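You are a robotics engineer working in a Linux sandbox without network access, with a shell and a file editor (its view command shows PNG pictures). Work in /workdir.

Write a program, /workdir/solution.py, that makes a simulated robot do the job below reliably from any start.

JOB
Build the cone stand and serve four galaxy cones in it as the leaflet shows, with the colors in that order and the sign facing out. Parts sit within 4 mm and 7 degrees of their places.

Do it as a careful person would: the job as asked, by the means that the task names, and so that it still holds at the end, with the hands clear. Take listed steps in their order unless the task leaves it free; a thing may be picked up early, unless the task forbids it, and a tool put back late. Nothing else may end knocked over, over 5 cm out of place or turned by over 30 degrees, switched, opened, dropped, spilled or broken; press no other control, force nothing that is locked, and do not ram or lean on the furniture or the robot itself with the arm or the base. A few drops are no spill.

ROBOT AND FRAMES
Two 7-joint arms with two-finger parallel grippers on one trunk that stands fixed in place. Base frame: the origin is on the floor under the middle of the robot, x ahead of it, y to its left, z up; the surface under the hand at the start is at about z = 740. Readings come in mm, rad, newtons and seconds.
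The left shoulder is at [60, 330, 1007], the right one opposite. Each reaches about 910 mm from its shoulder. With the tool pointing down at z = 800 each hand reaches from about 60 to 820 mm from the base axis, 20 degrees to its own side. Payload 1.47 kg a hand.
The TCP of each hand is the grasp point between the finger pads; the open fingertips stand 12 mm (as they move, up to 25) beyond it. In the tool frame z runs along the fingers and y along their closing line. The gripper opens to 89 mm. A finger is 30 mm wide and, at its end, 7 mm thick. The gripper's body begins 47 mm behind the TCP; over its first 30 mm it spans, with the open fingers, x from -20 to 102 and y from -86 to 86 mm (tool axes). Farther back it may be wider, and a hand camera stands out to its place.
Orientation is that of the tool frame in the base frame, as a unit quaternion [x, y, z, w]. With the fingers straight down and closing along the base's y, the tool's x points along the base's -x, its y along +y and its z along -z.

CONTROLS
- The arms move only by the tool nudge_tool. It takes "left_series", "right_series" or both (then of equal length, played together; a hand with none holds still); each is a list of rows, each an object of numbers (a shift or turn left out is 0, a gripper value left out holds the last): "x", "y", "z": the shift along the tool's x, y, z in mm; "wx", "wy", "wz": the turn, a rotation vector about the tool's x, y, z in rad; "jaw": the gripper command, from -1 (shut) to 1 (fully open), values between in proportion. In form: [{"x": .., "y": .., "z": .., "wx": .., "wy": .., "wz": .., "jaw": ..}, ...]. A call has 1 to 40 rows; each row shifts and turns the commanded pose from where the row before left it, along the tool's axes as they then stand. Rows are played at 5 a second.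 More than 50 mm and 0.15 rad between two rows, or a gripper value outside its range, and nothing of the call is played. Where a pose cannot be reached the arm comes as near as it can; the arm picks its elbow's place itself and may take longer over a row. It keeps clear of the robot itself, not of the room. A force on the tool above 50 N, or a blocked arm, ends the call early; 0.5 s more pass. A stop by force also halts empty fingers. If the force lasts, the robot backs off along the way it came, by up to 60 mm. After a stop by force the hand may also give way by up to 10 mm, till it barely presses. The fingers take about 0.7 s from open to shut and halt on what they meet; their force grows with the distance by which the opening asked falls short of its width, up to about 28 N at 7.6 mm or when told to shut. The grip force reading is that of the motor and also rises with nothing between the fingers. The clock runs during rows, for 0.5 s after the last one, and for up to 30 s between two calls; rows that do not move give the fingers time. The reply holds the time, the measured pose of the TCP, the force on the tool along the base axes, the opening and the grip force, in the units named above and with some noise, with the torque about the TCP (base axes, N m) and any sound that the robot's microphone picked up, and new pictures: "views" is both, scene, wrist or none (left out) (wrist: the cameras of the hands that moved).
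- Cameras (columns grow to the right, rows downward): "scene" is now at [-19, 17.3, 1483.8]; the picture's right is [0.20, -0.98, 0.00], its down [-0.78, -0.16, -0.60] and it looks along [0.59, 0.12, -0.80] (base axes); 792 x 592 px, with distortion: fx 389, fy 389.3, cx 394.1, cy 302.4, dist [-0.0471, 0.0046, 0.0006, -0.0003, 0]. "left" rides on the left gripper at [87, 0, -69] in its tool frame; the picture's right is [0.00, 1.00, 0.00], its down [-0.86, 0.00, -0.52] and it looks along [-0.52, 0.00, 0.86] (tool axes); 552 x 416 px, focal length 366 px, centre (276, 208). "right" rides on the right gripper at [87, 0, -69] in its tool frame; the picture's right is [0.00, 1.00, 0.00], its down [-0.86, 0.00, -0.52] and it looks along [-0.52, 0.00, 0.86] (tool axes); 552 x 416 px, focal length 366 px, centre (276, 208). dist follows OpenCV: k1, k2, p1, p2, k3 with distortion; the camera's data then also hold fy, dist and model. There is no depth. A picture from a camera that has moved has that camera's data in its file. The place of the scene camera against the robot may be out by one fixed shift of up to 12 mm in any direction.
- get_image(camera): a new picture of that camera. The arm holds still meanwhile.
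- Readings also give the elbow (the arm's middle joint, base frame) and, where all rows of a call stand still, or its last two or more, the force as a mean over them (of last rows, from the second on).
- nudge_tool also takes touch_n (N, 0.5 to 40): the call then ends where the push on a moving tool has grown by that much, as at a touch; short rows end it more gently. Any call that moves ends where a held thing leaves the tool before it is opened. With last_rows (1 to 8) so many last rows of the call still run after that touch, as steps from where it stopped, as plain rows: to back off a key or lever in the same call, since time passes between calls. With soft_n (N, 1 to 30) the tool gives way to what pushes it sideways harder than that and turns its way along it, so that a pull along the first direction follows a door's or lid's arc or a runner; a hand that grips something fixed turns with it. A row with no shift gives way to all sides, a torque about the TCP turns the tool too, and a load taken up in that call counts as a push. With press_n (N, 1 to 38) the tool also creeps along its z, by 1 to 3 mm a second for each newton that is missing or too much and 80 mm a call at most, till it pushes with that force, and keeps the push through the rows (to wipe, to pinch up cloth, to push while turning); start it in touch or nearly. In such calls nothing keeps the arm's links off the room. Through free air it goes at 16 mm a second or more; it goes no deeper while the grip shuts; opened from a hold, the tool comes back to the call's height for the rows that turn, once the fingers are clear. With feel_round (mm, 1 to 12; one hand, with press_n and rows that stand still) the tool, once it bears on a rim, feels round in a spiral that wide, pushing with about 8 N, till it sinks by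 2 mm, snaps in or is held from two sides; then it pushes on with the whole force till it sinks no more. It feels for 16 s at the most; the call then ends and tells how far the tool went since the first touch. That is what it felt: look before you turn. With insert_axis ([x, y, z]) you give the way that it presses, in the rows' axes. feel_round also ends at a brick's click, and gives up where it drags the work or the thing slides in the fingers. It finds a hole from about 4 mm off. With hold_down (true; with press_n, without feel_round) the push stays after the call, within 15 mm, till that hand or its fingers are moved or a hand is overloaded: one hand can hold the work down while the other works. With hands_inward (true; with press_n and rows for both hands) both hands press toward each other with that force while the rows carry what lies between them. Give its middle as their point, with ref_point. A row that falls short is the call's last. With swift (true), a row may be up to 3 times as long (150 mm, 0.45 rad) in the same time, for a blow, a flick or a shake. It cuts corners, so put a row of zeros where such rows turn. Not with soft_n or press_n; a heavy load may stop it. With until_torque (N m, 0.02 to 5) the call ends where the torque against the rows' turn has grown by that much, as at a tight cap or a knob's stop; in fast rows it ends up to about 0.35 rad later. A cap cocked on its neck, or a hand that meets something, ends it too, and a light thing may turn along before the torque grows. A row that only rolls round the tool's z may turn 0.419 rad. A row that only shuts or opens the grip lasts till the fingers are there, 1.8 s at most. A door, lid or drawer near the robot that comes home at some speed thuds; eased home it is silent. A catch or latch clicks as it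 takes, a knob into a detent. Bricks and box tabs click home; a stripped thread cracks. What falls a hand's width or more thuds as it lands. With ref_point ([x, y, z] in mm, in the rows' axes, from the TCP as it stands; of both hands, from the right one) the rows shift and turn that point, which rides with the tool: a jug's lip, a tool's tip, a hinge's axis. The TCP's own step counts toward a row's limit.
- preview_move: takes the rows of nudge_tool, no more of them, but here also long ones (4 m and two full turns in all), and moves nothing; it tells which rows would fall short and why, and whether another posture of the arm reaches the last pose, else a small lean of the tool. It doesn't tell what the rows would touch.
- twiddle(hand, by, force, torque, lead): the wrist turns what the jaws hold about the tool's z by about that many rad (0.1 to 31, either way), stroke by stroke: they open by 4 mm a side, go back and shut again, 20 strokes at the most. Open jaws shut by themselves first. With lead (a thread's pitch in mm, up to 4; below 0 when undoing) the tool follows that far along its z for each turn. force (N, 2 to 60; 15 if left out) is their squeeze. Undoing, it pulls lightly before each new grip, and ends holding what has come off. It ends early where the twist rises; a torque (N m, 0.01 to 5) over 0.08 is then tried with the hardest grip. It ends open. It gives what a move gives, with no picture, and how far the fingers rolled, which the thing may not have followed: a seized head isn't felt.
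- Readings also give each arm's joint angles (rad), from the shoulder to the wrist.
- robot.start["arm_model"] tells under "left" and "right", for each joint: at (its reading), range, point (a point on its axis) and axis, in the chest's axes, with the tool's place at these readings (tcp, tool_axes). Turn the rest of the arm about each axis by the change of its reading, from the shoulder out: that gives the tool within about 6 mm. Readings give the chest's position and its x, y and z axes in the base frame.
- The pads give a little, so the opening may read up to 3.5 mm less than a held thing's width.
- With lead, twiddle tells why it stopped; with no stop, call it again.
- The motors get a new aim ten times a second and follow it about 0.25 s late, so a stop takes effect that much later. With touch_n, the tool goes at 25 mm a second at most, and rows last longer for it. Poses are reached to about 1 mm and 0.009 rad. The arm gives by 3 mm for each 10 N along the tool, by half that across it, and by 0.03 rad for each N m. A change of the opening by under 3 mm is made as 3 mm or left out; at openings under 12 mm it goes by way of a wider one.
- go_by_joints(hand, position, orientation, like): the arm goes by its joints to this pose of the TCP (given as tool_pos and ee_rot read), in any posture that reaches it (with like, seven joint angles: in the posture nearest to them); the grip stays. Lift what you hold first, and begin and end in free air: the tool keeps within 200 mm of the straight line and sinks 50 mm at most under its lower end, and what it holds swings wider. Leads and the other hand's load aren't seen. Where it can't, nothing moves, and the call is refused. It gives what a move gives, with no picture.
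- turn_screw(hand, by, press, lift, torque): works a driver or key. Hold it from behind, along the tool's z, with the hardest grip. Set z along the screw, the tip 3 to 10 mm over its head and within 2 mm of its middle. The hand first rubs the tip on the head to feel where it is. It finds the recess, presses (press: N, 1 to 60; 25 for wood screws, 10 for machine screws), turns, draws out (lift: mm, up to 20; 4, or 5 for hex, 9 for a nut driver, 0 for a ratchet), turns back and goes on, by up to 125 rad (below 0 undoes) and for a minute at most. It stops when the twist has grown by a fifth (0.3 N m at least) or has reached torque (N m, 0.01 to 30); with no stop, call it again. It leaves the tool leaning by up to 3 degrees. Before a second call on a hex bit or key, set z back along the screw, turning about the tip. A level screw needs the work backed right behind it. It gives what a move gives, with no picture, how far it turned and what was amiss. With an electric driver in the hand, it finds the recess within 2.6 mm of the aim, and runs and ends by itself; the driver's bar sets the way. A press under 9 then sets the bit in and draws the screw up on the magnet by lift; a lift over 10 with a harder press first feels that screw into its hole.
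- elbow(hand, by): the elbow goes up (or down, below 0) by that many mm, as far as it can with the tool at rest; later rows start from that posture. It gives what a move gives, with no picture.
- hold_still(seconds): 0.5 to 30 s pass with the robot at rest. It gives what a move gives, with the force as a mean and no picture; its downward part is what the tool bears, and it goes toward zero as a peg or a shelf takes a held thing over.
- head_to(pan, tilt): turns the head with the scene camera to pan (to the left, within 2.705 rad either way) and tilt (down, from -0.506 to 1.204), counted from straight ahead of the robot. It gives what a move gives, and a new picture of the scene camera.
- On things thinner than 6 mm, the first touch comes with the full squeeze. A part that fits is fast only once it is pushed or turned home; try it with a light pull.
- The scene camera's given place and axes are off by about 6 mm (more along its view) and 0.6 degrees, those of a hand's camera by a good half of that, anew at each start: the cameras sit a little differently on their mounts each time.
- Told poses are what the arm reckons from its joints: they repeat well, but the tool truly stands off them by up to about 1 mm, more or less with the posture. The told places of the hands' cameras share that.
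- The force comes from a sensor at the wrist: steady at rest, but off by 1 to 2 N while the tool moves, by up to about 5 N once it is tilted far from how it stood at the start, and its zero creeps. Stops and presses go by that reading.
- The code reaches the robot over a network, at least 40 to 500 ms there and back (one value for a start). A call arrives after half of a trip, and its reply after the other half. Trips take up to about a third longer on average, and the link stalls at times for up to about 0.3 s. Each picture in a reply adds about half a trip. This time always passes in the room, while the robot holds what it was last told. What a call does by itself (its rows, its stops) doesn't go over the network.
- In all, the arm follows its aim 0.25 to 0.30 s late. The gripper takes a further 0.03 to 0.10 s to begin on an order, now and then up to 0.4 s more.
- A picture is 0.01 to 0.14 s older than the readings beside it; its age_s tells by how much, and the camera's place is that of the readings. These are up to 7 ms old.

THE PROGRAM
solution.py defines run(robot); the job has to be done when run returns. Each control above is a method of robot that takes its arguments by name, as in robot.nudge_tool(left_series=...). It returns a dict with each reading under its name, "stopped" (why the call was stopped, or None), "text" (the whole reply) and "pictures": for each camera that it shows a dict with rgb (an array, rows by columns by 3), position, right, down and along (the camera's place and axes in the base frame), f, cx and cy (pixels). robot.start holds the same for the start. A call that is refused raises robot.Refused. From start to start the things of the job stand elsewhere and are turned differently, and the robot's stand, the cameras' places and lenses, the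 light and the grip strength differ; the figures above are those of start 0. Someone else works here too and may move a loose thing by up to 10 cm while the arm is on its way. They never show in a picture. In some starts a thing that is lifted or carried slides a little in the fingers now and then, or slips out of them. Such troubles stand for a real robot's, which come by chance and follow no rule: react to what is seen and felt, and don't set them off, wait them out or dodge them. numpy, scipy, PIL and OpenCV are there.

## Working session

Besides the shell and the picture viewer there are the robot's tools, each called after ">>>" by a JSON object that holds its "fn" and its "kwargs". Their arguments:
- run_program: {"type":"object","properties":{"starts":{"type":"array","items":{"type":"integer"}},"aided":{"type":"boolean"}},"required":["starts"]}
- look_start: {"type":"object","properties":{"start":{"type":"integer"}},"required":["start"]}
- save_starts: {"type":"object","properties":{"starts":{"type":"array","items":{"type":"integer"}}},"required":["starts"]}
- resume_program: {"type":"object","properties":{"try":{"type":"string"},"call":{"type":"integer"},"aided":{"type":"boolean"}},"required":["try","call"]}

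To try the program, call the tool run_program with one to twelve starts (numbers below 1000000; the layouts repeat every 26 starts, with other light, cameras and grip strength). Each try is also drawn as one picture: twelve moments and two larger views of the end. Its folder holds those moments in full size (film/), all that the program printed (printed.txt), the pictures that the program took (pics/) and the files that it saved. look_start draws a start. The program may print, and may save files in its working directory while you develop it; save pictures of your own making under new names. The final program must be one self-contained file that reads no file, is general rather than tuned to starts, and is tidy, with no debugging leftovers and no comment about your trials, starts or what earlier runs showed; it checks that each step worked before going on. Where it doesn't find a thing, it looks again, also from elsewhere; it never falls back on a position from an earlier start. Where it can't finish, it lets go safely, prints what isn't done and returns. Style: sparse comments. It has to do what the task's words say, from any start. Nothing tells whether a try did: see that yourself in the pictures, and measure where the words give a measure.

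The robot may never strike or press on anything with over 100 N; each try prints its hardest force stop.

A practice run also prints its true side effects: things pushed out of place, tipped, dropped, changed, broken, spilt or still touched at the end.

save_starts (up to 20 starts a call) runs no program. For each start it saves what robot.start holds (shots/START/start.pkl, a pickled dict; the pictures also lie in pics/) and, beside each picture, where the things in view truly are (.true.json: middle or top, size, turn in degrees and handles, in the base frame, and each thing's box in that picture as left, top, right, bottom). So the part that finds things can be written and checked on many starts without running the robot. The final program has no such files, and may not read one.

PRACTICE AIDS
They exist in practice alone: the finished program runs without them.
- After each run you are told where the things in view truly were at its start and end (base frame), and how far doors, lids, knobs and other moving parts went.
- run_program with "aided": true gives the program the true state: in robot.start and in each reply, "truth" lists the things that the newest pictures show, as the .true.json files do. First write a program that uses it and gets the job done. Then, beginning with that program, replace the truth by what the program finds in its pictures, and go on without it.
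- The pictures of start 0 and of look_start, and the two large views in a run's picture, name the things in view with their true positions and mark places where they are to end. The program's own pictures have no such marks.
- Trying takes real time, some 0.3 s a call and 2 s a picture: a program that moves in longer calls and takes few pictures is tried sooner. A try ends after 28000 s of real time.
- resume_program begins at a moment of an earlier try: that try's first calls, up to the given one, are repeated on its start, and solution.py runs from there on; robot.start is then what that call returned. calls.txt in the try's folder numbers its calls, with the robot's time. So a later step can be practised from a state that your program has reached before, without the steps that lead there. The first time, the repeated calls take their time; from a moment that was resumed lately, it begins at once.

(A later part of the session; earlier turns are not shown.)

```bash
cd /workdir; ls; wc -l dev/src/*.py; ls dev
```

```text
dev
pics
runs
shots
solution.py
start0
view
  145 dev/src/a_geometry.py
  178 dev/src/b_models.py
  247 dev/src/c_vision.py
  149 dev/src/d_search.py
  219 dev/src/e_arm.py
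  196 dev/src/f_grips.py
  203 dev/src/g_table.py
  295 dev/src/h_job.py
 1632 total
build.py
cal.pkl
data.py
ed.py
h.py
lib.py
mont.py
ortho.py
sheet.py
src
src_old
stock.pkl
t_all.py
t_arm.py
t_ball.py
t_block.py
t_board.py
t_cal.py
t_cal2.py
t_cone.py
t_cue.py
t_ev.py
t_far.py
t_feas.py
t_log.py
t_map.py
t_ncc.py
t_opt.py
t_over.py
t_over2.py
t_page.py
t_plan.py
t_prof.py
t_reach.py
t_search.py
t_shape.py
t_shape2.py
t_show.py
t_sign.py
t_stock.py
t_sum.py
t_survey.py
t_true.py
t_truth.py
t_waf.py
t_weigh.py
t_x.py
t_zoom.py
true_worlds.pkl
worlds.pkl
xlib.py
```

```bash
cd /workdir/dev; cat src/a_*.py src/b_*.py
```

```text
"""Builds the cone stand and serves four galaxy cones in it. Lengths are in mm."""
import collections
import contextlib
import itertools

import cv2
import numpy as np
from scipy.optimize import least_squares, linear_sum_assignment
from scipy.spatial.transform import Rotation

TABLE = 740.0
UP = np.array([0.0, 0.0, 1.0])
HANDS = ("left", "right")


class Trouble(Exception):
    """Something didn't go as planned; the step is to be looked at and tried again."""


class NoWay(Trouble):
    """The hand has no clear way to a pose, and hasn't moved."""


class Stuck(Exception):
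    """The job can't be finished."""


# ---------------------------------------------------------------- geometry

def unit(v):
    v = np.asarray(v, float)
    return v / np.maximum(np.linalg.norm(v, axis=-1, keepdims=True), 1e-12)


def pose(R=np.eye(3), p=(0, 0, 0)):
    R, p = np.asarray(R, float), np.asarray(p, float)
    T = np.zeros(np.broadcast_shapes(R.shape[:-2], p.shape[:-1]) + (4, 4))
    T[..., :3, :3], T[..., :3, 3], T[..., 3, 3] = R, p, 1
    return T


def shift(x=0, y=0, z=0):
    return pose(p=np.stack(np.broadcast_arrays(x, y, z), -1))


def turn(axis, degrees):
    v = np.radians(np.asarray(degrees, float))[..., None] * np.eye(3)["xyz".index(axis)]
    return pose(Rotation.from_rotvec(v.reshape(-1, 3)).as_matrix().reshape(v.shape + (3,)))


def twist(d):
    return pose(Rotation.from_rotvec(d[3:6]).as_matrix(), d[:3])


def untwist(T):
    return np.r_[T[:3, 3], Rotation.from_matrix(T[:3, :3]).as_rotvec()]


def inverse(T):
    R = np.swapaxes(T[..., :3, :3], -1, -2)
    return pose(R, -(R @ T[..., :3, 3:])[..., 0])


def carry(T, points):
    return np.asarray(points) @ np.swapaxes(T[..., :3, :3], -1, -2) + T[..., None, :3, 3]


def moved(T, by):
    return pose(p=by) @ T


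def frame(z, x, p=(0, 0, 0)):
    z, x = unit(z), np.asarray(x, float)
    x = unit(x - z * (x @ z) + 1e-6 * np.cross(z, [0.3, 0.5, 0.8]))
    return pose(np.c_[x, np.cross(z, x), z], p)


def heading(v):
    return np.degrees(np.arctan2(v[..., 1], v[..., 0]))


def angle(u, v):
    return np.degrees(np.arccos(np.clip((unit(u) * unit(v)).sum(-1), -1, 1)))


def distance(A, B):
    return np.linalg.norm(A[..., :3, 3] - B[..., :3, 3], axis=-1)


def grid(*axes):
    return np.stack(np.meshgrid(*axes, indexing="ij"), -1).reshape(-1, len(axes)).astype(float)


def ring(radius, z=0.0, count=24, x=0.0, y=0.0):
    a = np.arange(count) * 2 * np.pi / count
    return np.c_[x + radius * np.cos(a), y + radius * np.sin(a), np.full(count, z)]


def spaced(low, high, step):
    return np.linspace(low, high, max(2, int(np.ceil((high - low) / step)) + 1))


def scattered(points, count):
    """Some of the points, as far from each other as may be."""
    chosen, gaps = [], np.linalg.norm(points - points.mean(0), axis=1)
    for _ in range(count):
        chosen.append(points[gaps.argmax()])
        gaps = np.minimum(gaps if len(chosen) > 1 else np.inf, np.linalg.norm(points - chosen[-1], axis=1))
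    return np.array(chosen)


class Box:
    def __init__(self, x, y, z, corner=0.0):
        self.low, self.high = np.array([x, y, z], float).T
        self.corners = np.unique(np.vstack([
            ring(corner, h, 16, a, b) for a in (x[0] + corner, x[1] - corner)
            for b in (y[0] + corner, y[1] - corner) for h in z]), axis=0)

    def gap(self, points):
        d = np.maximum(self.low - points, points - self.high)
        return np.linalg.norm(np.maximum(d, 0), axis=-1) + np.minimum(d.max(-1), 0)

    def skin(self, step):
        points = grid(*[spaced(a, b, step) for a, b in zip(self.low, self.high)])
        return points[self.gap(points) > -1e-6]


class Lathe:
    """A convex body of revolution about z, given as (height, radius) pairs."""

    def __init__(self, *profile):
        self.h, self.r = np.array(sorted(profile), float).T
        self.low = np.array([-self.r.max(), -self.r.max(), self.h[0]])
        self.high = np.array([self.r.max(), self.r.max(), self.h[-1]])
        self.corners = np.vstack([ring(r, h, 48) for h, r in profile])

    def gap(self, points):
        r, h = np.hypot(points[..., 0], points[..., 1]), points[..., 2]
        slope = np.diff(self.r) / np.diff(self.h)
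        side = ((r[..., None] - self.r[:-1] - slope * (h[..., None] - self.h[:-1])) / np.hypot(1, slope)).max(-1)
        return np.maximum(side, np.maximum(self.h[0] - h, h - self.h[-1]))

    def skin(self, step):
        rings = [(np.interp(h, self.h, self.r), h) for h in spaced(self.h[0], self.h[-1], step)]
        return np.vstack([ring(r, h, max(6, int(6.3 * r / step))) for r, h in rings])
# ---------------------------------------------------------------- what the things look like

class Model:
    """solids: convex pieces, of which the first few are shown as an outline; rims: (loop, normal, cue) of inner
    edges; probes: for a flat thing, points on it and points beside it."""

    def __init__(self, cue, solids, rims=(), shown=None, probes=None, edge=None):
        self.cue, self.edge, self.solids, self.rims, self.shown = cue, edge or cue, solids, rims, solids[:shown]
        self.skin = np.vstack([s.skin(5.0) for s in solids])
        self.radius = np.linalg.norm(self.skin, axis=1).max()
        self.shell = scattered(self.skin, 160)
        self.bounds = grid(*zip(self.skin.min(0), self.skin.max(0)))
        if probes is None:
            self.hull = scattered(np.vstack([s.corners for s in self.shown]), 32)
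            probes = scattered(np.vstack([s.skin(3.0) for s in self.shown]), 40) * [0.6, 0.6, 0.8], None
        self.core, self.beside = probes


def loop(x, y, z):
    return np.array([[x[0], y[0], z], [x[1], y[0], z], [x[1], y[1], z], [x[0], y[1], z]], float)


def plate(x, y, z, holes=()):
    """Probes of a plate with wide holes at these x."""
    def patch(margin):
        return grid(spaced(x[0] - margin, x[1] + margin, 24), spaced(y[0] - margin, y[1] + margin, 24), [z])

    inside, outside = patch(-4), patch(9)
    outside = outside[Box(x, y, (z - 1, z + 1)).gap(outside) > 0]
    for hole in holes:
        inside = inside[np.hypot(inside[:, 0] - hole, inside[:, 1]) > 22.5]
        outside = np.vstack([outside, ring(9, z, 4, hole)])
    return inside, outside


PILLAR_X, CONE_X, ROW_Y, SLOT_Y = (-148, 148), (-102, -34, 34, 102), 14, -42
RACK_X, WAFER_X, BLOCK_X = (-111, -37, 37, 111), (-35, 1, 37, 73), (-135.5, -83.5)
COLOURS = {"blue": (-0.41, -0.86), "pink": (0.44, -0.58), "black": (-0.15, -0.46), "purple": (0.22, -0.90)}
FIXTURES = ("leaflet", "base", "cone board", "topping board")
FLAT = (*FIXTURES, "rail", "sign")
TWO_ENDED = ("pillar", "wafer", "rail")
SOLID = ("ball", "cone", "pillar")
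LEAFLET_DOTS = (96.3, 120.5, 144.7, 168.8)
LEAN = np.radians(28.0)
PAGE = frame([-np.cos(LEAN), 0, np.sin(LEAN)], [0, -1, 0], [0, 0, 2])

MODELS = {
    "base": Model("wood", [Box((-170, 170), (-58, 58), (-9, 9), 10)],
                  [(ring(5.5, 9, 24, x, ROW_Y), UP, "dark") for x in PILLAR_X + CONE_X]
                  + [(loop((-45.75, 45.75), (SLOT_Y - 3.5, SLOT_Y + 3.5), 9), UP, "dark")],
                  probes=plate((-170, 170), (-58, 58), 9)),
    "rail": Model("wood", [Box((-165, 165), (-27, 27), (-4, 4), 10)],
                  [(ring(5.6, 4, 24, x), UP, "any") for x in PILLAR_X]
                  + [(ring(20.5, 4, 48, x), UP, "any") for x in CONE_X],
                  probes=plate((-165, 165), (-27, 27), 4, CONE_X)),
    "sign": Model("sign", [Box((-45, 45), (-3, 3), (-26, 26))], [(loop((-45, 45), (-3, 3), 26), UP, "any")], edge="any"),
    "pillar": Model("wood", [Lathe((-33, 11), (-21, 11), (-16, 9)), Lathe((-16, 9), (16, 9)),
                             Lathe((16, 9), (21, 11), (33, 11)),
                             Lathe((-42, 3.8), (-40, 5), (-33, 5)), Lathe((33, 5), (40, 5), (42, 3.8))],
                    [(ring(5, 40 * end, 24), UP * end, "light") for end in (1, -1)], shown=3),
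    "cone": Model("cone", [Lathe((-57.5, 1.8), (-56, 3.4), (50, 24.2), (57.5, 25.1))],
                  [(ring(25.1, 57.5, 48), UP, "any"), (ring(22.6, 57.5, 48), UP, "dark")]),
    "ball": Model("ball", [Lathe((-22.5, 16), (-13.5, 26), (-11, 26.7), (-2, 25.5), (4, 24.5), (11, 21.9), (17, 17.7),
                                 (21, 12.7), (23.3, 7.7))], [(ring(7.4, 23.3, 32), UP, "dark")]),
    "wafer": Model("any", [Lathe((-37.5, 5.5), (37.5, 5.5))], [(ring(5.5, 37.5, 24), UP, "cap")]),
    "cone board": Model("any", [Box((-155, 155), (22, 78), (62, 68), 8), Box((-165, 165), (-90, 91), (0, 6), 8),
                                Box((-155, 155), (22, 78), (6, 12)),
                                *[Box((x - 4, x + 4), (24, 76), (6, 62)) for x in (-150, 150)],
                                *[Box((x - 5, x + 5), (-86, -17), (6, 20)) for x in (-68, 68)],
                                *[Box((x - 5, x + 5), y, (20, 26)) for x in (-68, 68) for y in ((-86, -80), (-23, -17))]],
                        [(ring(16, 68, 40, x, 50), UP, "any") for x in RACK_X], shown=1),
    "topping board": Model("metal", [Box((-160, 119.5), (4, 76), (6, 9), 10), Box((-166, 166), (-82, 83), (0, 6), 8),
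                                     Box((-156, -63), (-64, -32), (6, 18)), Box((-51, 89), (-64, -32), (6, 30)),
                                     Box((134, 158), (-68, 38), (6, 18))],
                           [(ring(5.6, 18, 24, x, -48), UP, "dark") for x in BLOCK_X], shown=1,
                           probes=plate((-160, 119.5), (4, 76), 9)),
    "leaflet": Model("paper", [Box((0, 202), (-212, 212), (0, 3))]
                     + [Box((h * np.tan(LEAN), 202), (-212, 212), (h, h + 19)) for h in range(0, 250, 19)],
                     [(carry(PAGE, loop((-212, 212), (0, 297), 0)), PAGE[:3, 2], "paper")], shown=0,
                     probes=(carry(PAGE, grid(spaced(-207, 207, 23), [5, 12, 85], [0])),
                             np.vstack([grid([-12, -5], spaced(-200, 200, 40), [0]),
                                        carry(PAGE, grid([-226, -218, 218, 226], [5, 20, 35, 50], [0]))]))),
}


class Thing:
    def __init__(self, kind, T, colour=None):
        self.kind, self.T, self.colour, self.model = kind, T, colour, MODELS[kind]
        self.failed_grips = []

    def __str__(self):
        return f"{self.colour} {self.kind}" if self.colour else self.kind

    @property
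    def p(self):
        return self.T[:3, 3]

    @property
    def axis(self):
        return self.T[:3, 2]

    def at(self, T):
        return Thing(self.kind, T, self.colour)

    def doubts(self, poses):
        """A cost for tool poses like those in which taking this thing went wrong."""
        return sum(5 * np.exp(-(np.linalg.norm((poses - T) * [50, 50, 50, 1], axis=(-2, -1)) / 25) ** 2)
                   for T in self.failed_grips)

    def gap(self, points):
        local = (points - self.p) @ self.T[:3, :3]
        return np.min([s.gap(local) for s in self.model.solids], 0)


def clearance(points, things, limit=20.0):
    """Distance of each point from the table and the things, up to a limit."""
    flat = points.reshape(-1, 3)
    gaps = np.minimum(flat[:, 2] - TABLE, limit)
    low, high = flat.min(0), flat.max(0)
    for thing in things:
        extent = carry(thing.T, thing.model.bounds)
        a, b = extent.min(0) - limit, extent.max(0) + limit
        if (a < high).all() and (b > low).all():
            near = np.flatnonzero(flat[:, 2] < b[2])
            near = near[((flat[near] > a) & (flat[near] < b)).all(1)]
            if len(near):
                gaps[near] = np.minimum(gaps[near], thing.gap(flat[near]))
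    return gaps.reshape(points.shape[:-1])


# ---------------------------------------------------------------- the gripper

OPEN = 88.9
CAMERA = frame([-0.517, 0, 0.856], [0, 1, 0], [87, 0, -70])
HAND_BODY = [Box((-22, 22), (-54, 54), (-75, -47)), Box((-30, 30), (-54, 54), (-110, -75)),
             Box((-38, 38), (-54, 54), (-175, -110)), Box((-57, -30), (-22, 22), (-130, -76)),
             Box((72, 112), (-15, 15), (-112, -62)), Box((38, 75), (-7, 7), (-135, -95))]


def fingertip(gap):
    """How far the fingertips stand beyond the TCP at this opening."""
    return np.sqrt(55.0 ** 2 - (gap / 2 - 9) ** 2) - 30.0


def finger_boxes(gap):
    tip, g = fingertip(gap), gap / 2
    boxes = [((-15.5, 15.5), (g, g + 7), (tip - 18, tip)), ((-15.5, 15.5), (g, g + 10), (tip - 37, tip - 18)),
             ((-15.5, 15.5), (g, g + 18), (tip - 46, tip - 37)), ((-12, 12), (g + 2, g + 26), (tip - 54, tip - 46)),
             ((-12, 12), (g + 2, g + 35), (tip - 64, tip - 54)), ((-7, 7), (g + 10, g + 43), (-90, tip - 64))]
    return [Box(x, sorted(side * np.array(y)), z) for x, y, z in boxes for side in (1, -1)]


def outer_skin(boxes, step):
    points = np.vstack([box.skin(step) for box in boxes])
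    points = points[np.min([box.gap(points) for box in boxes], 0) > -1e-6]
    return points[np.unique((points / (0.45 * step)).round(), axis=0, return_index=True)[1]]


BODY_SKIN = outer_skin(HAND_BODY, 19.0)
FINGER_SKIN = np.vstack([outer_skin(finger_boxes(0)[0:4:2], 9.5), outer_skin(finger_boxes(0)[4::2], 16.0)])
FINGER_SKIN[:, 2] -= fingertip(0)
SKIN_MARGIN = np.r_[np.tile(np.where(FINGER_SKIN[:, 2] < -38, 2.0, 0.0), 2), np.full(len(BODY_SKIN), 5.0)]


def hand_skin(gap):
    """Points on the gripper in the tool frame, for one opening or many."""
    gap = np.asarray(gap, float)[..., None]
    finger = FINGER_SKIN + np.stack([0 * gap, gap / 2, fingertip(gap)], -1)
    body = np.broadcast_to(BODY_SKIN, gap.shape[:-1] + BODY_SKIN.shape)
    return np.concatenate([finger, finger * [1, -1, 1], body], -2)


HAND_CORNERS = np.unique([(hand_skin(gap) @ ring(1, rise, 16).T).argmax(0) for gap in (10, 55, OPEN)
                          for rise in (0, 0.3, 0.7, 1.5, 5)])


def hand_room(T, gap, things, limit=15.0):
    return (clearance(carry(T, hand_skin(gap)), things, limit + 5) - SKIN_MARGIN).min(-1)
```

```bash
cd /workdir/dev; cat src/c_*.py
```

```text
# ---------------------------------------------------------------- pictures

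class View:
    """A picture with its camera. mount is the camera's true place in the frame of its told place."""

    def __init__(self, picture, mount, side=None, gap=None):
        self.told = frame(picture["along"], picture["right"], picture["position"])
        self.tool, self.side, self.gap = self.told @ inverse(CAMERA), side, gap
        self.f = np.array([picture["f"], picture.get("fy", picture["f"])])
        self.centre = np.array([picture["cx"], picture["cy"]]) - 0.5
        rgb = np.ascontiguousarray(picture["rgb"], np.uint8)
        if picture.get("dist") is not None:
            K = np.array([[self.f[0], 0, self.centre[0]], [0, self.f[1], self.centre[1]], [0, 0, 1]])
            rgb = cv2.undistort(rgb, K, np.array(picture["dist"], float))
        self.rgb = cv2.GaussianBlur(rgb.astype(np.float32), (0, 0), 0.6)
        self.size = np.array(rgb.shape[1::-1])
        log = np.log(cv2.GaussianBlur(self.rgb, (0, 0), 0.8) + 4)
        tints = np.dstack([log[..., 0] - log[..., 1], log[..., 1] - log[..., 2], log[..., 1]])
        self.tints = tints - self.table_tint(tints)
        self.maps = {}
        self.remount(mount)

    @staticmethod
    def table_tint(tints):
        samples, usual = tints[::4, ::4].reshape(-1, 3), np.array([0.23, 0.44, 4.97])
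        mode = usual
        for _ in range(8):
            w = np.exp(-0.5 * (((samples - mode) / [0.05, 0.07, 0.3]) ** 2).sum(1))
            mode = (w @ samples + 100 * usual) / (w.sum() + 100)
        return mode.astype(np.float32)

    def remount(self, mount):
        """Sets the camera's place, and the mask of where the fingers don't cover the picture."""
        self.T = self.told @ mount
        mask = np.zeros(self.size[::-1], np.uint8)
        if self.gap is not None:
            for box in finger_boxes(self.gap)[:8]:
                corners = self.project(carry(self.tool, box.corners))
                cv2.fillConvexPoly(mask, cv2.convexHull(corners.astype(np.int32)), 1)
            rough = np.allclose(mount, np.eye(4))
            mask = cv2.dilate(mask, cv2.getStructuringElement(cv2.MORPH_ELLIPSE, (41, 41) if rough else (11, 11)))
        mask[:3], mask[-3:], mask[:, :3], mask[:, -3:] = 1, 1, 1, 1
        self.free = (1 - mask).astype(np.float32)

    def without(self, things):
        """The mask of what is in view, less the things."""
        mask = np.zeros(self.size[::-1], np.uint8)
        for thing in things:
            for solid in thing.model.shown or thing.model.solids:
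                corners = np.clip(self.project(carry(thing.T, solid.corners)), -2e4, 2e4)
                cv2.fillConvexPoly(mask, cv2.convexHull(corners.astype(np.int32)), 1)
        return self.free * (1 - cv2.dilate(mask, np.ones((5, 5), np.uint8)))

    def project(self, points):
        local = (points - self.T[:3, 3]) @ self.T[:3, :3]
        return local[..., :2] / np.maximum(local[..., 2:], 5.0) * self.f + self.centre

    def project_poses(self, T, points):
        """The points of a thing at each of many poses, as complex pixel places."""
        local = (inverse(self.T) @ T)[:, :3].reshape(-1, 4) @ np.c_[points, np.ones(len(points))].T
        x, y, z = local.astype(np.float32).reshape(len(T), 3, -1).transpose(1, 0, 2)
        scale, f, centre = 1 / np.maximum(z, 5), self.f.tolist(), self.centre.tolist()
        return x * scale * f[0] + centre[0] + 1j * (y * scale * f[1] + centre[1])

    def ray(self, uv):
        d = (np.asarray(uv, float) - self.centre) / self.f
        return unit(np.concatenate([d, np.ones(d.shape[:-1] + (1,))], -1) @ self.T[:3, :3].T)

    def on_level(self, uv, z):
        d, eye = self.ray(uv), self.T[:3, 3]
        return eye + d * ((z - eye[2]) / np.minimum(d[..., 2:], -1e-3))

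    def pick(self, image, uv):
        u, v = np.moveaxis(np.clip(np.rint(uv), 0, self.size - 1).astype(int), -1, 0)
        return image[v, u]

    def cue(self, name):
        """A map that is above 0 on the named material, and about 1 where that is plain."""
        if name not in self.maps:
            a, b, light = np.moveaxis(self.tints, -1, 0)
            red = a - 0.35 * b
            terms = {
                "cone": lambda: [(b + 0.5 * a - 0.34) / 0.12, (0.15 - red - 0.1 * np.minimum(light, 0)) / 0.06],
                "wood": lambda: [(red - 0.07 * np.maximum(light, -0.8) - 0.085) / 0.05, (b + 0.32) / 0.1,
                                 (0.38 - b) / 0.08, (0.36 - red) / 0.06],
                "ball": lambda: [np.maximum(np.minimum(-b - 0.26, -light - 0.35), np.minimum(-b - 0.3, red - 0.12))
                                 / 0.12],
                "metal": lambda: [(-b - 0.13) / 0.08, (0.06 - red) / 0.05, (light + 0.75) / 0.2],
                "paper": lambda: [(-b - 0.08) / 0.08, (0.04 - red) / 0.05, (light + 0.25) / 0.2],
                "sign": lambda: [np.maximum(self.cue("paper"), self.cue("ball"))],
                "cap": lambda: [(red - 0.12) / 0.06, (b + 0.25) / 0.1],
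                "stripes": lambda: [cv2.dilate(cv2.morphologyEx(light, cv2.MORPH_BLACKHAT, np.ones((7, 7))),
                                               np.ones((9, 9))) / 0.12 - 1],
                "dark": lambda: [-light / 0.4],
                "light": lambda: [light / 0.4],
            }[name]()
            self.maps[name] = np.min(terms, 0).astype(np.float32)
        return self.maps[name]

    def hidden(self, points, things):
        """Which points lie behind one of the things."""
        rays = unit(self.T[:3, 3] - points)
        steps = np.r_[2:30:3.0, 30:90:5.0, 90:300:14.0]
        steps = steps[steps < np.linalg.norm(self.T[:3, 3] - points, axis=1).min() - 20]
        if not len(steps):
            return np.zeros(len(points), bool)
        return (clearance(points[:, None] + rays[:, None] * steps[:, None], things, 2.0) < 0).any(1)

    def agrees(self, other, thing):
        """Whether a thing in this picture shows at the very same pixels in another."""
        mask = cv2.erode(self.free - self.without([thing]), np.ones((9, 9))) > 0
        lights = [np.log(view.rgb.sum(2) + 30) for view in (self, other)]
        a, b = [cv2.GaussianBlur(light, (0, 0), 1) - cv2.GaussianBlur(light, (0, 0), 2.7) for light in lights]
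        scores = [unit(a[mask]) @ unit(np.roll(b, rows, 0)[mask]) for rows in range(-18, 19, 3)]
        return scores[6] >= max(*scores, 0.3)

    def edges(self, uv, normals, cue, reach):
        """Offset along each normal to the likeliest edge, and that edge's strength."""
        s = np.arange(-reach - 4, reach + 4.1, 0.5)
        at = (uv[:, None] + normals[:, None] * s[:, None]).astype(np.float32)
        rgb = cv2.remap(self.rgb, at, None, cv2.INTER_LINEAR, borderMode=cv2.BORDER_REPLICATE)
        free = cv2.remap(self.free, at, None, cv2.INTER_NEAREST)
        slope = np.linalg.norm(rgb[:, 2:] - rgb[:, :-2], axis=2)
        k = np.arange(7, len(s) - 7)
        peak = (slope[:, k - 1] >= slope[:, k - 2]) & (slope[:, k - 1] > slope[:, k])
        strength = np.tanh(slope[:, k - 1] / (0.12 * rgb[:, k].mean(2) + 4))
        if cue != "any":
            c = cv2.remap(self.cue(cue), at, None, cv2.INTER_LINEAR, borderMode=cv2.BORDER_REPLICATE)
            if cue in ("dark", "light"):
                strength = np.sqrt(strength) * np.clip((c[:, k - 4] - c[:, k + 4]) / 0.7, 0, 1)
            else:
                c = np.clip(c, -1.5, 1.5)
                inner, outer = (c[:, k - 3] + c[:, k - 6]) / 2, (c[:, k + 3] + c[:, k + 6]) / 2
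                strength = np.maximum(np.sqrt(strength) * np.clip((inner - outer) / 1.4, 0, 1),
                                      0.6 * strength * (inner > 0) * (outer > -0.5))
        strength = strength * peak * free[:, k]
        best = (strength * np.exp(-0.5 * (s[k] / (0.8 * reach)) ** 2)).argmax(1)
        rows = np.arange(len(uv))
        before, here, after = (slope[rows, k[best] - 1 + i] for i in (-1, 0, 1))
        fine = 0.25 * (before - after) / np.minimum(before - 2 * here + after, -1e-6)
        return s[k[best]] + np.clip(fine, -0.25, 0.25), strength[rows, best]


def trace(points, view, step=3.0):
    """Evenly spaced points along the convex outline of some points, with outward normals in the picture."""
    uv = view.project(points)
    order = cv2.convexHull(uv.astype(np.float32), returnPoints=False)[:, 0]
    order = np.r_[order, order[0]]
    sides = np.diff(uv[order], axis=0)
    ends = np.r_[0, np.cumsum(np.linalg.norm(sides, axis=1))]
    normals = unit(sides[:, ::-1] * [1, -1])
    at = np.arange(step / 2, ends[-1], max(step, ends[-1] / 400))
    i = np.clip(np.searchsorted(ends, at) - 1, 0, len(sides) - 1)
    depth = np.maximum((points[order] - view.T[:3, 3]) @ view.T[:3, 2], 5.0)
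    t = (at - ends[i]) / np.maximum(ends[i + 1] - ends[i], 1e-9)
    t = (t * depth[i] / (t * depth[i] + (1 - t) * depth[i + 1]))[:, None]
    return points[order[i]] * (1 - t) + points[order[i + 1]] * t, normals[i], uv[order]


def outline(thing, view, others=()):
    """The thing's edges that this view should show, as (points, normals, cue) groups."""
    model, groups = thing.model, []
    if not view.pick(view.free, view.project(carry(thing.T, model.core))).any():
        return []
    pieces = [trace(carry(thing.T, s.corners), view) for s in model.shown]
    for i, (points, normals, _) in enumerate(pieces):
        uv, keep = view.project(points) + normals, np.ones(len(points), bool)
        for j, (_, _, hull) in enumerate(pieces):
            if i != j:
                outward = np.diff(hull, axis=0)[:, ::-1] * [1, -1]
                keep &= ((uv[:, None] - hull[:-1]) * outward).sum(2).max(1) > 0
        groups.append((points[keep], normals[keep], model.edge))
    for rim, normal, cue in model.rims:
        rim = carry(thing.T, rim)
        if angle(thing.T[:3, :3] @ normal, view.T[:3, 3] - rim.mean(0)) < 78:
            groups.append((*trace(rim, view, 2.0 if cue == "dark" else 3.0)[:2], cue))
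    visible = []
    for points, normals, cue in groups:
        keep = view.pick(view.free, view.project(points)) > 0
        if keep.any():
            keep[keep] = ~view.hidden(points[keep], others)
        if keep.any():
            visible.append((points[keep], normals[keep], cue))
    return visible


def match(group, view, others, reach):
    """Edge points of some things, their normals, the offsets to the edges seen, and the strengths of those."""
    found = [(points, normals, *view.edges(view.project(points), normals, cue, reach)) for thing in group
             for points, normals, cue in outline(thing, view, [t for t in (*others, *group) if t is not thing])]
    return [np.concatenate(column) for column in zip(*found)]


NUDGES = np.array([twist(d) for d in np.eye(6) * 1e-4])


def fit(thing, views, spread, others=(), reaches=(10, 6, 4, 3, 2), riders=()):
    """Moves the thing, and the riders with it, onto the edges seen. spread: how far it may move along and about its
    own axes (mm, degrees). Returns the fitted thing, the share of the edge points in view that were found, and how
    many are in view."""
    T, prior = thing.T, 1 / np.r_[spread[:3], np.radians(spread[3:]), 0.4] ** 2
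    for reach in reaches:
        group, rows = [part.at(T @ inverse(thing.T) @ part.T) for part in (thing, *riders)], []
        for view in views:
            found = match(group, view, others, reach)
            if found:
                points, normals, offset, strength = found
                nudged = view.project(carry(T @ NUDGES @ inverse(T), points)) - view.project(points)
                rows.append(np.c_[(nudged * normals).sum(2).T * 1e4, np.ones(len(points)), offset, strength,
                                  np.full(len(points), min(0.3, 40 / len(points)))])
        if not rows:
            return thing, 0.0, 0
        rows = np.vstack(rows)
        J, (offset, strength, weight) = rows[:, :7], rows[:, 7:].T
        drift, step = np.r_[untwist(inverse(thing.T) @ T), 0], np.zeros(7)
        for scale in np.linspace(reach, max(0.6, reach / 5), 5):
            w = weight * strength / (1 + ((offset - J @ step) / scale) ** 2) ** 2 / max(0.7, reach / 3) ** 2
            step = np.linalg.solve(J.T @ (J * w[:, None]) + np.diag(prior), J.T @ (w * offset) - prior * drift)
        T = T @ twist(step)
    return thing.at(T), np.mean((np.abs(offset - J @ step) < 1.3) & (strength > 0.25)), len(rows)


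def calibrate(base, views):
    """The camera's mount and the base's pose that explain the base's edges in all of one hand's views."""
    sights = []
    for view in views:
        seen, share, count = fit(base, [view], (8, 8, 8, 1.5, 1.5, 2), reaches=(14, 10, 6, 4, 3, 2))
        if share > 0.6 and count > 300:
            points, normals, offset, strength = match([seen], view, (), 2)
            good = strength > 0.25
            target = ((view.project(points) * normals).sum(1) + offset)[good]
            sights.append((view, carry(inverse(seen.T), points[good]), normals[good], target))
    if len(sights) < 3:
        raise Stuck("a hand camera could not be checked against the base")
    spread = np.r_[5, 5, 0.5, 1e-3, 1e-3, 0.05, 3, 3, 6, [0.01] * 3, 0.5, ([0.4] * 3 + [6e-4] * 3) * len(sights)]

    def errors(x):
        d, out = x * spread, [x]
        for i, (view, local, normals, target) in enumerate(sights):
            camera = view.told @ twist(d[13 + 6 * i:19 + 6 * i]) @ twist(d[6:12])
            points = carry(inverse(camera) @ base.T @ twist(d[:6]), local)
            miss = ((points[:, :2] / points[:, 2:] * view.f + view.centre) * normals).sum(1) + d[12] - target
            out.append(miss / np.sqrt(1 + np.abs(miss) / 0.5) / 0.6)
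        return np.concatenate(out)

    d = least_squares(errors, np.zeros(len(spread))).x * spread
    return twist(d[6:12]), base.T @ twist(d[:6])
```

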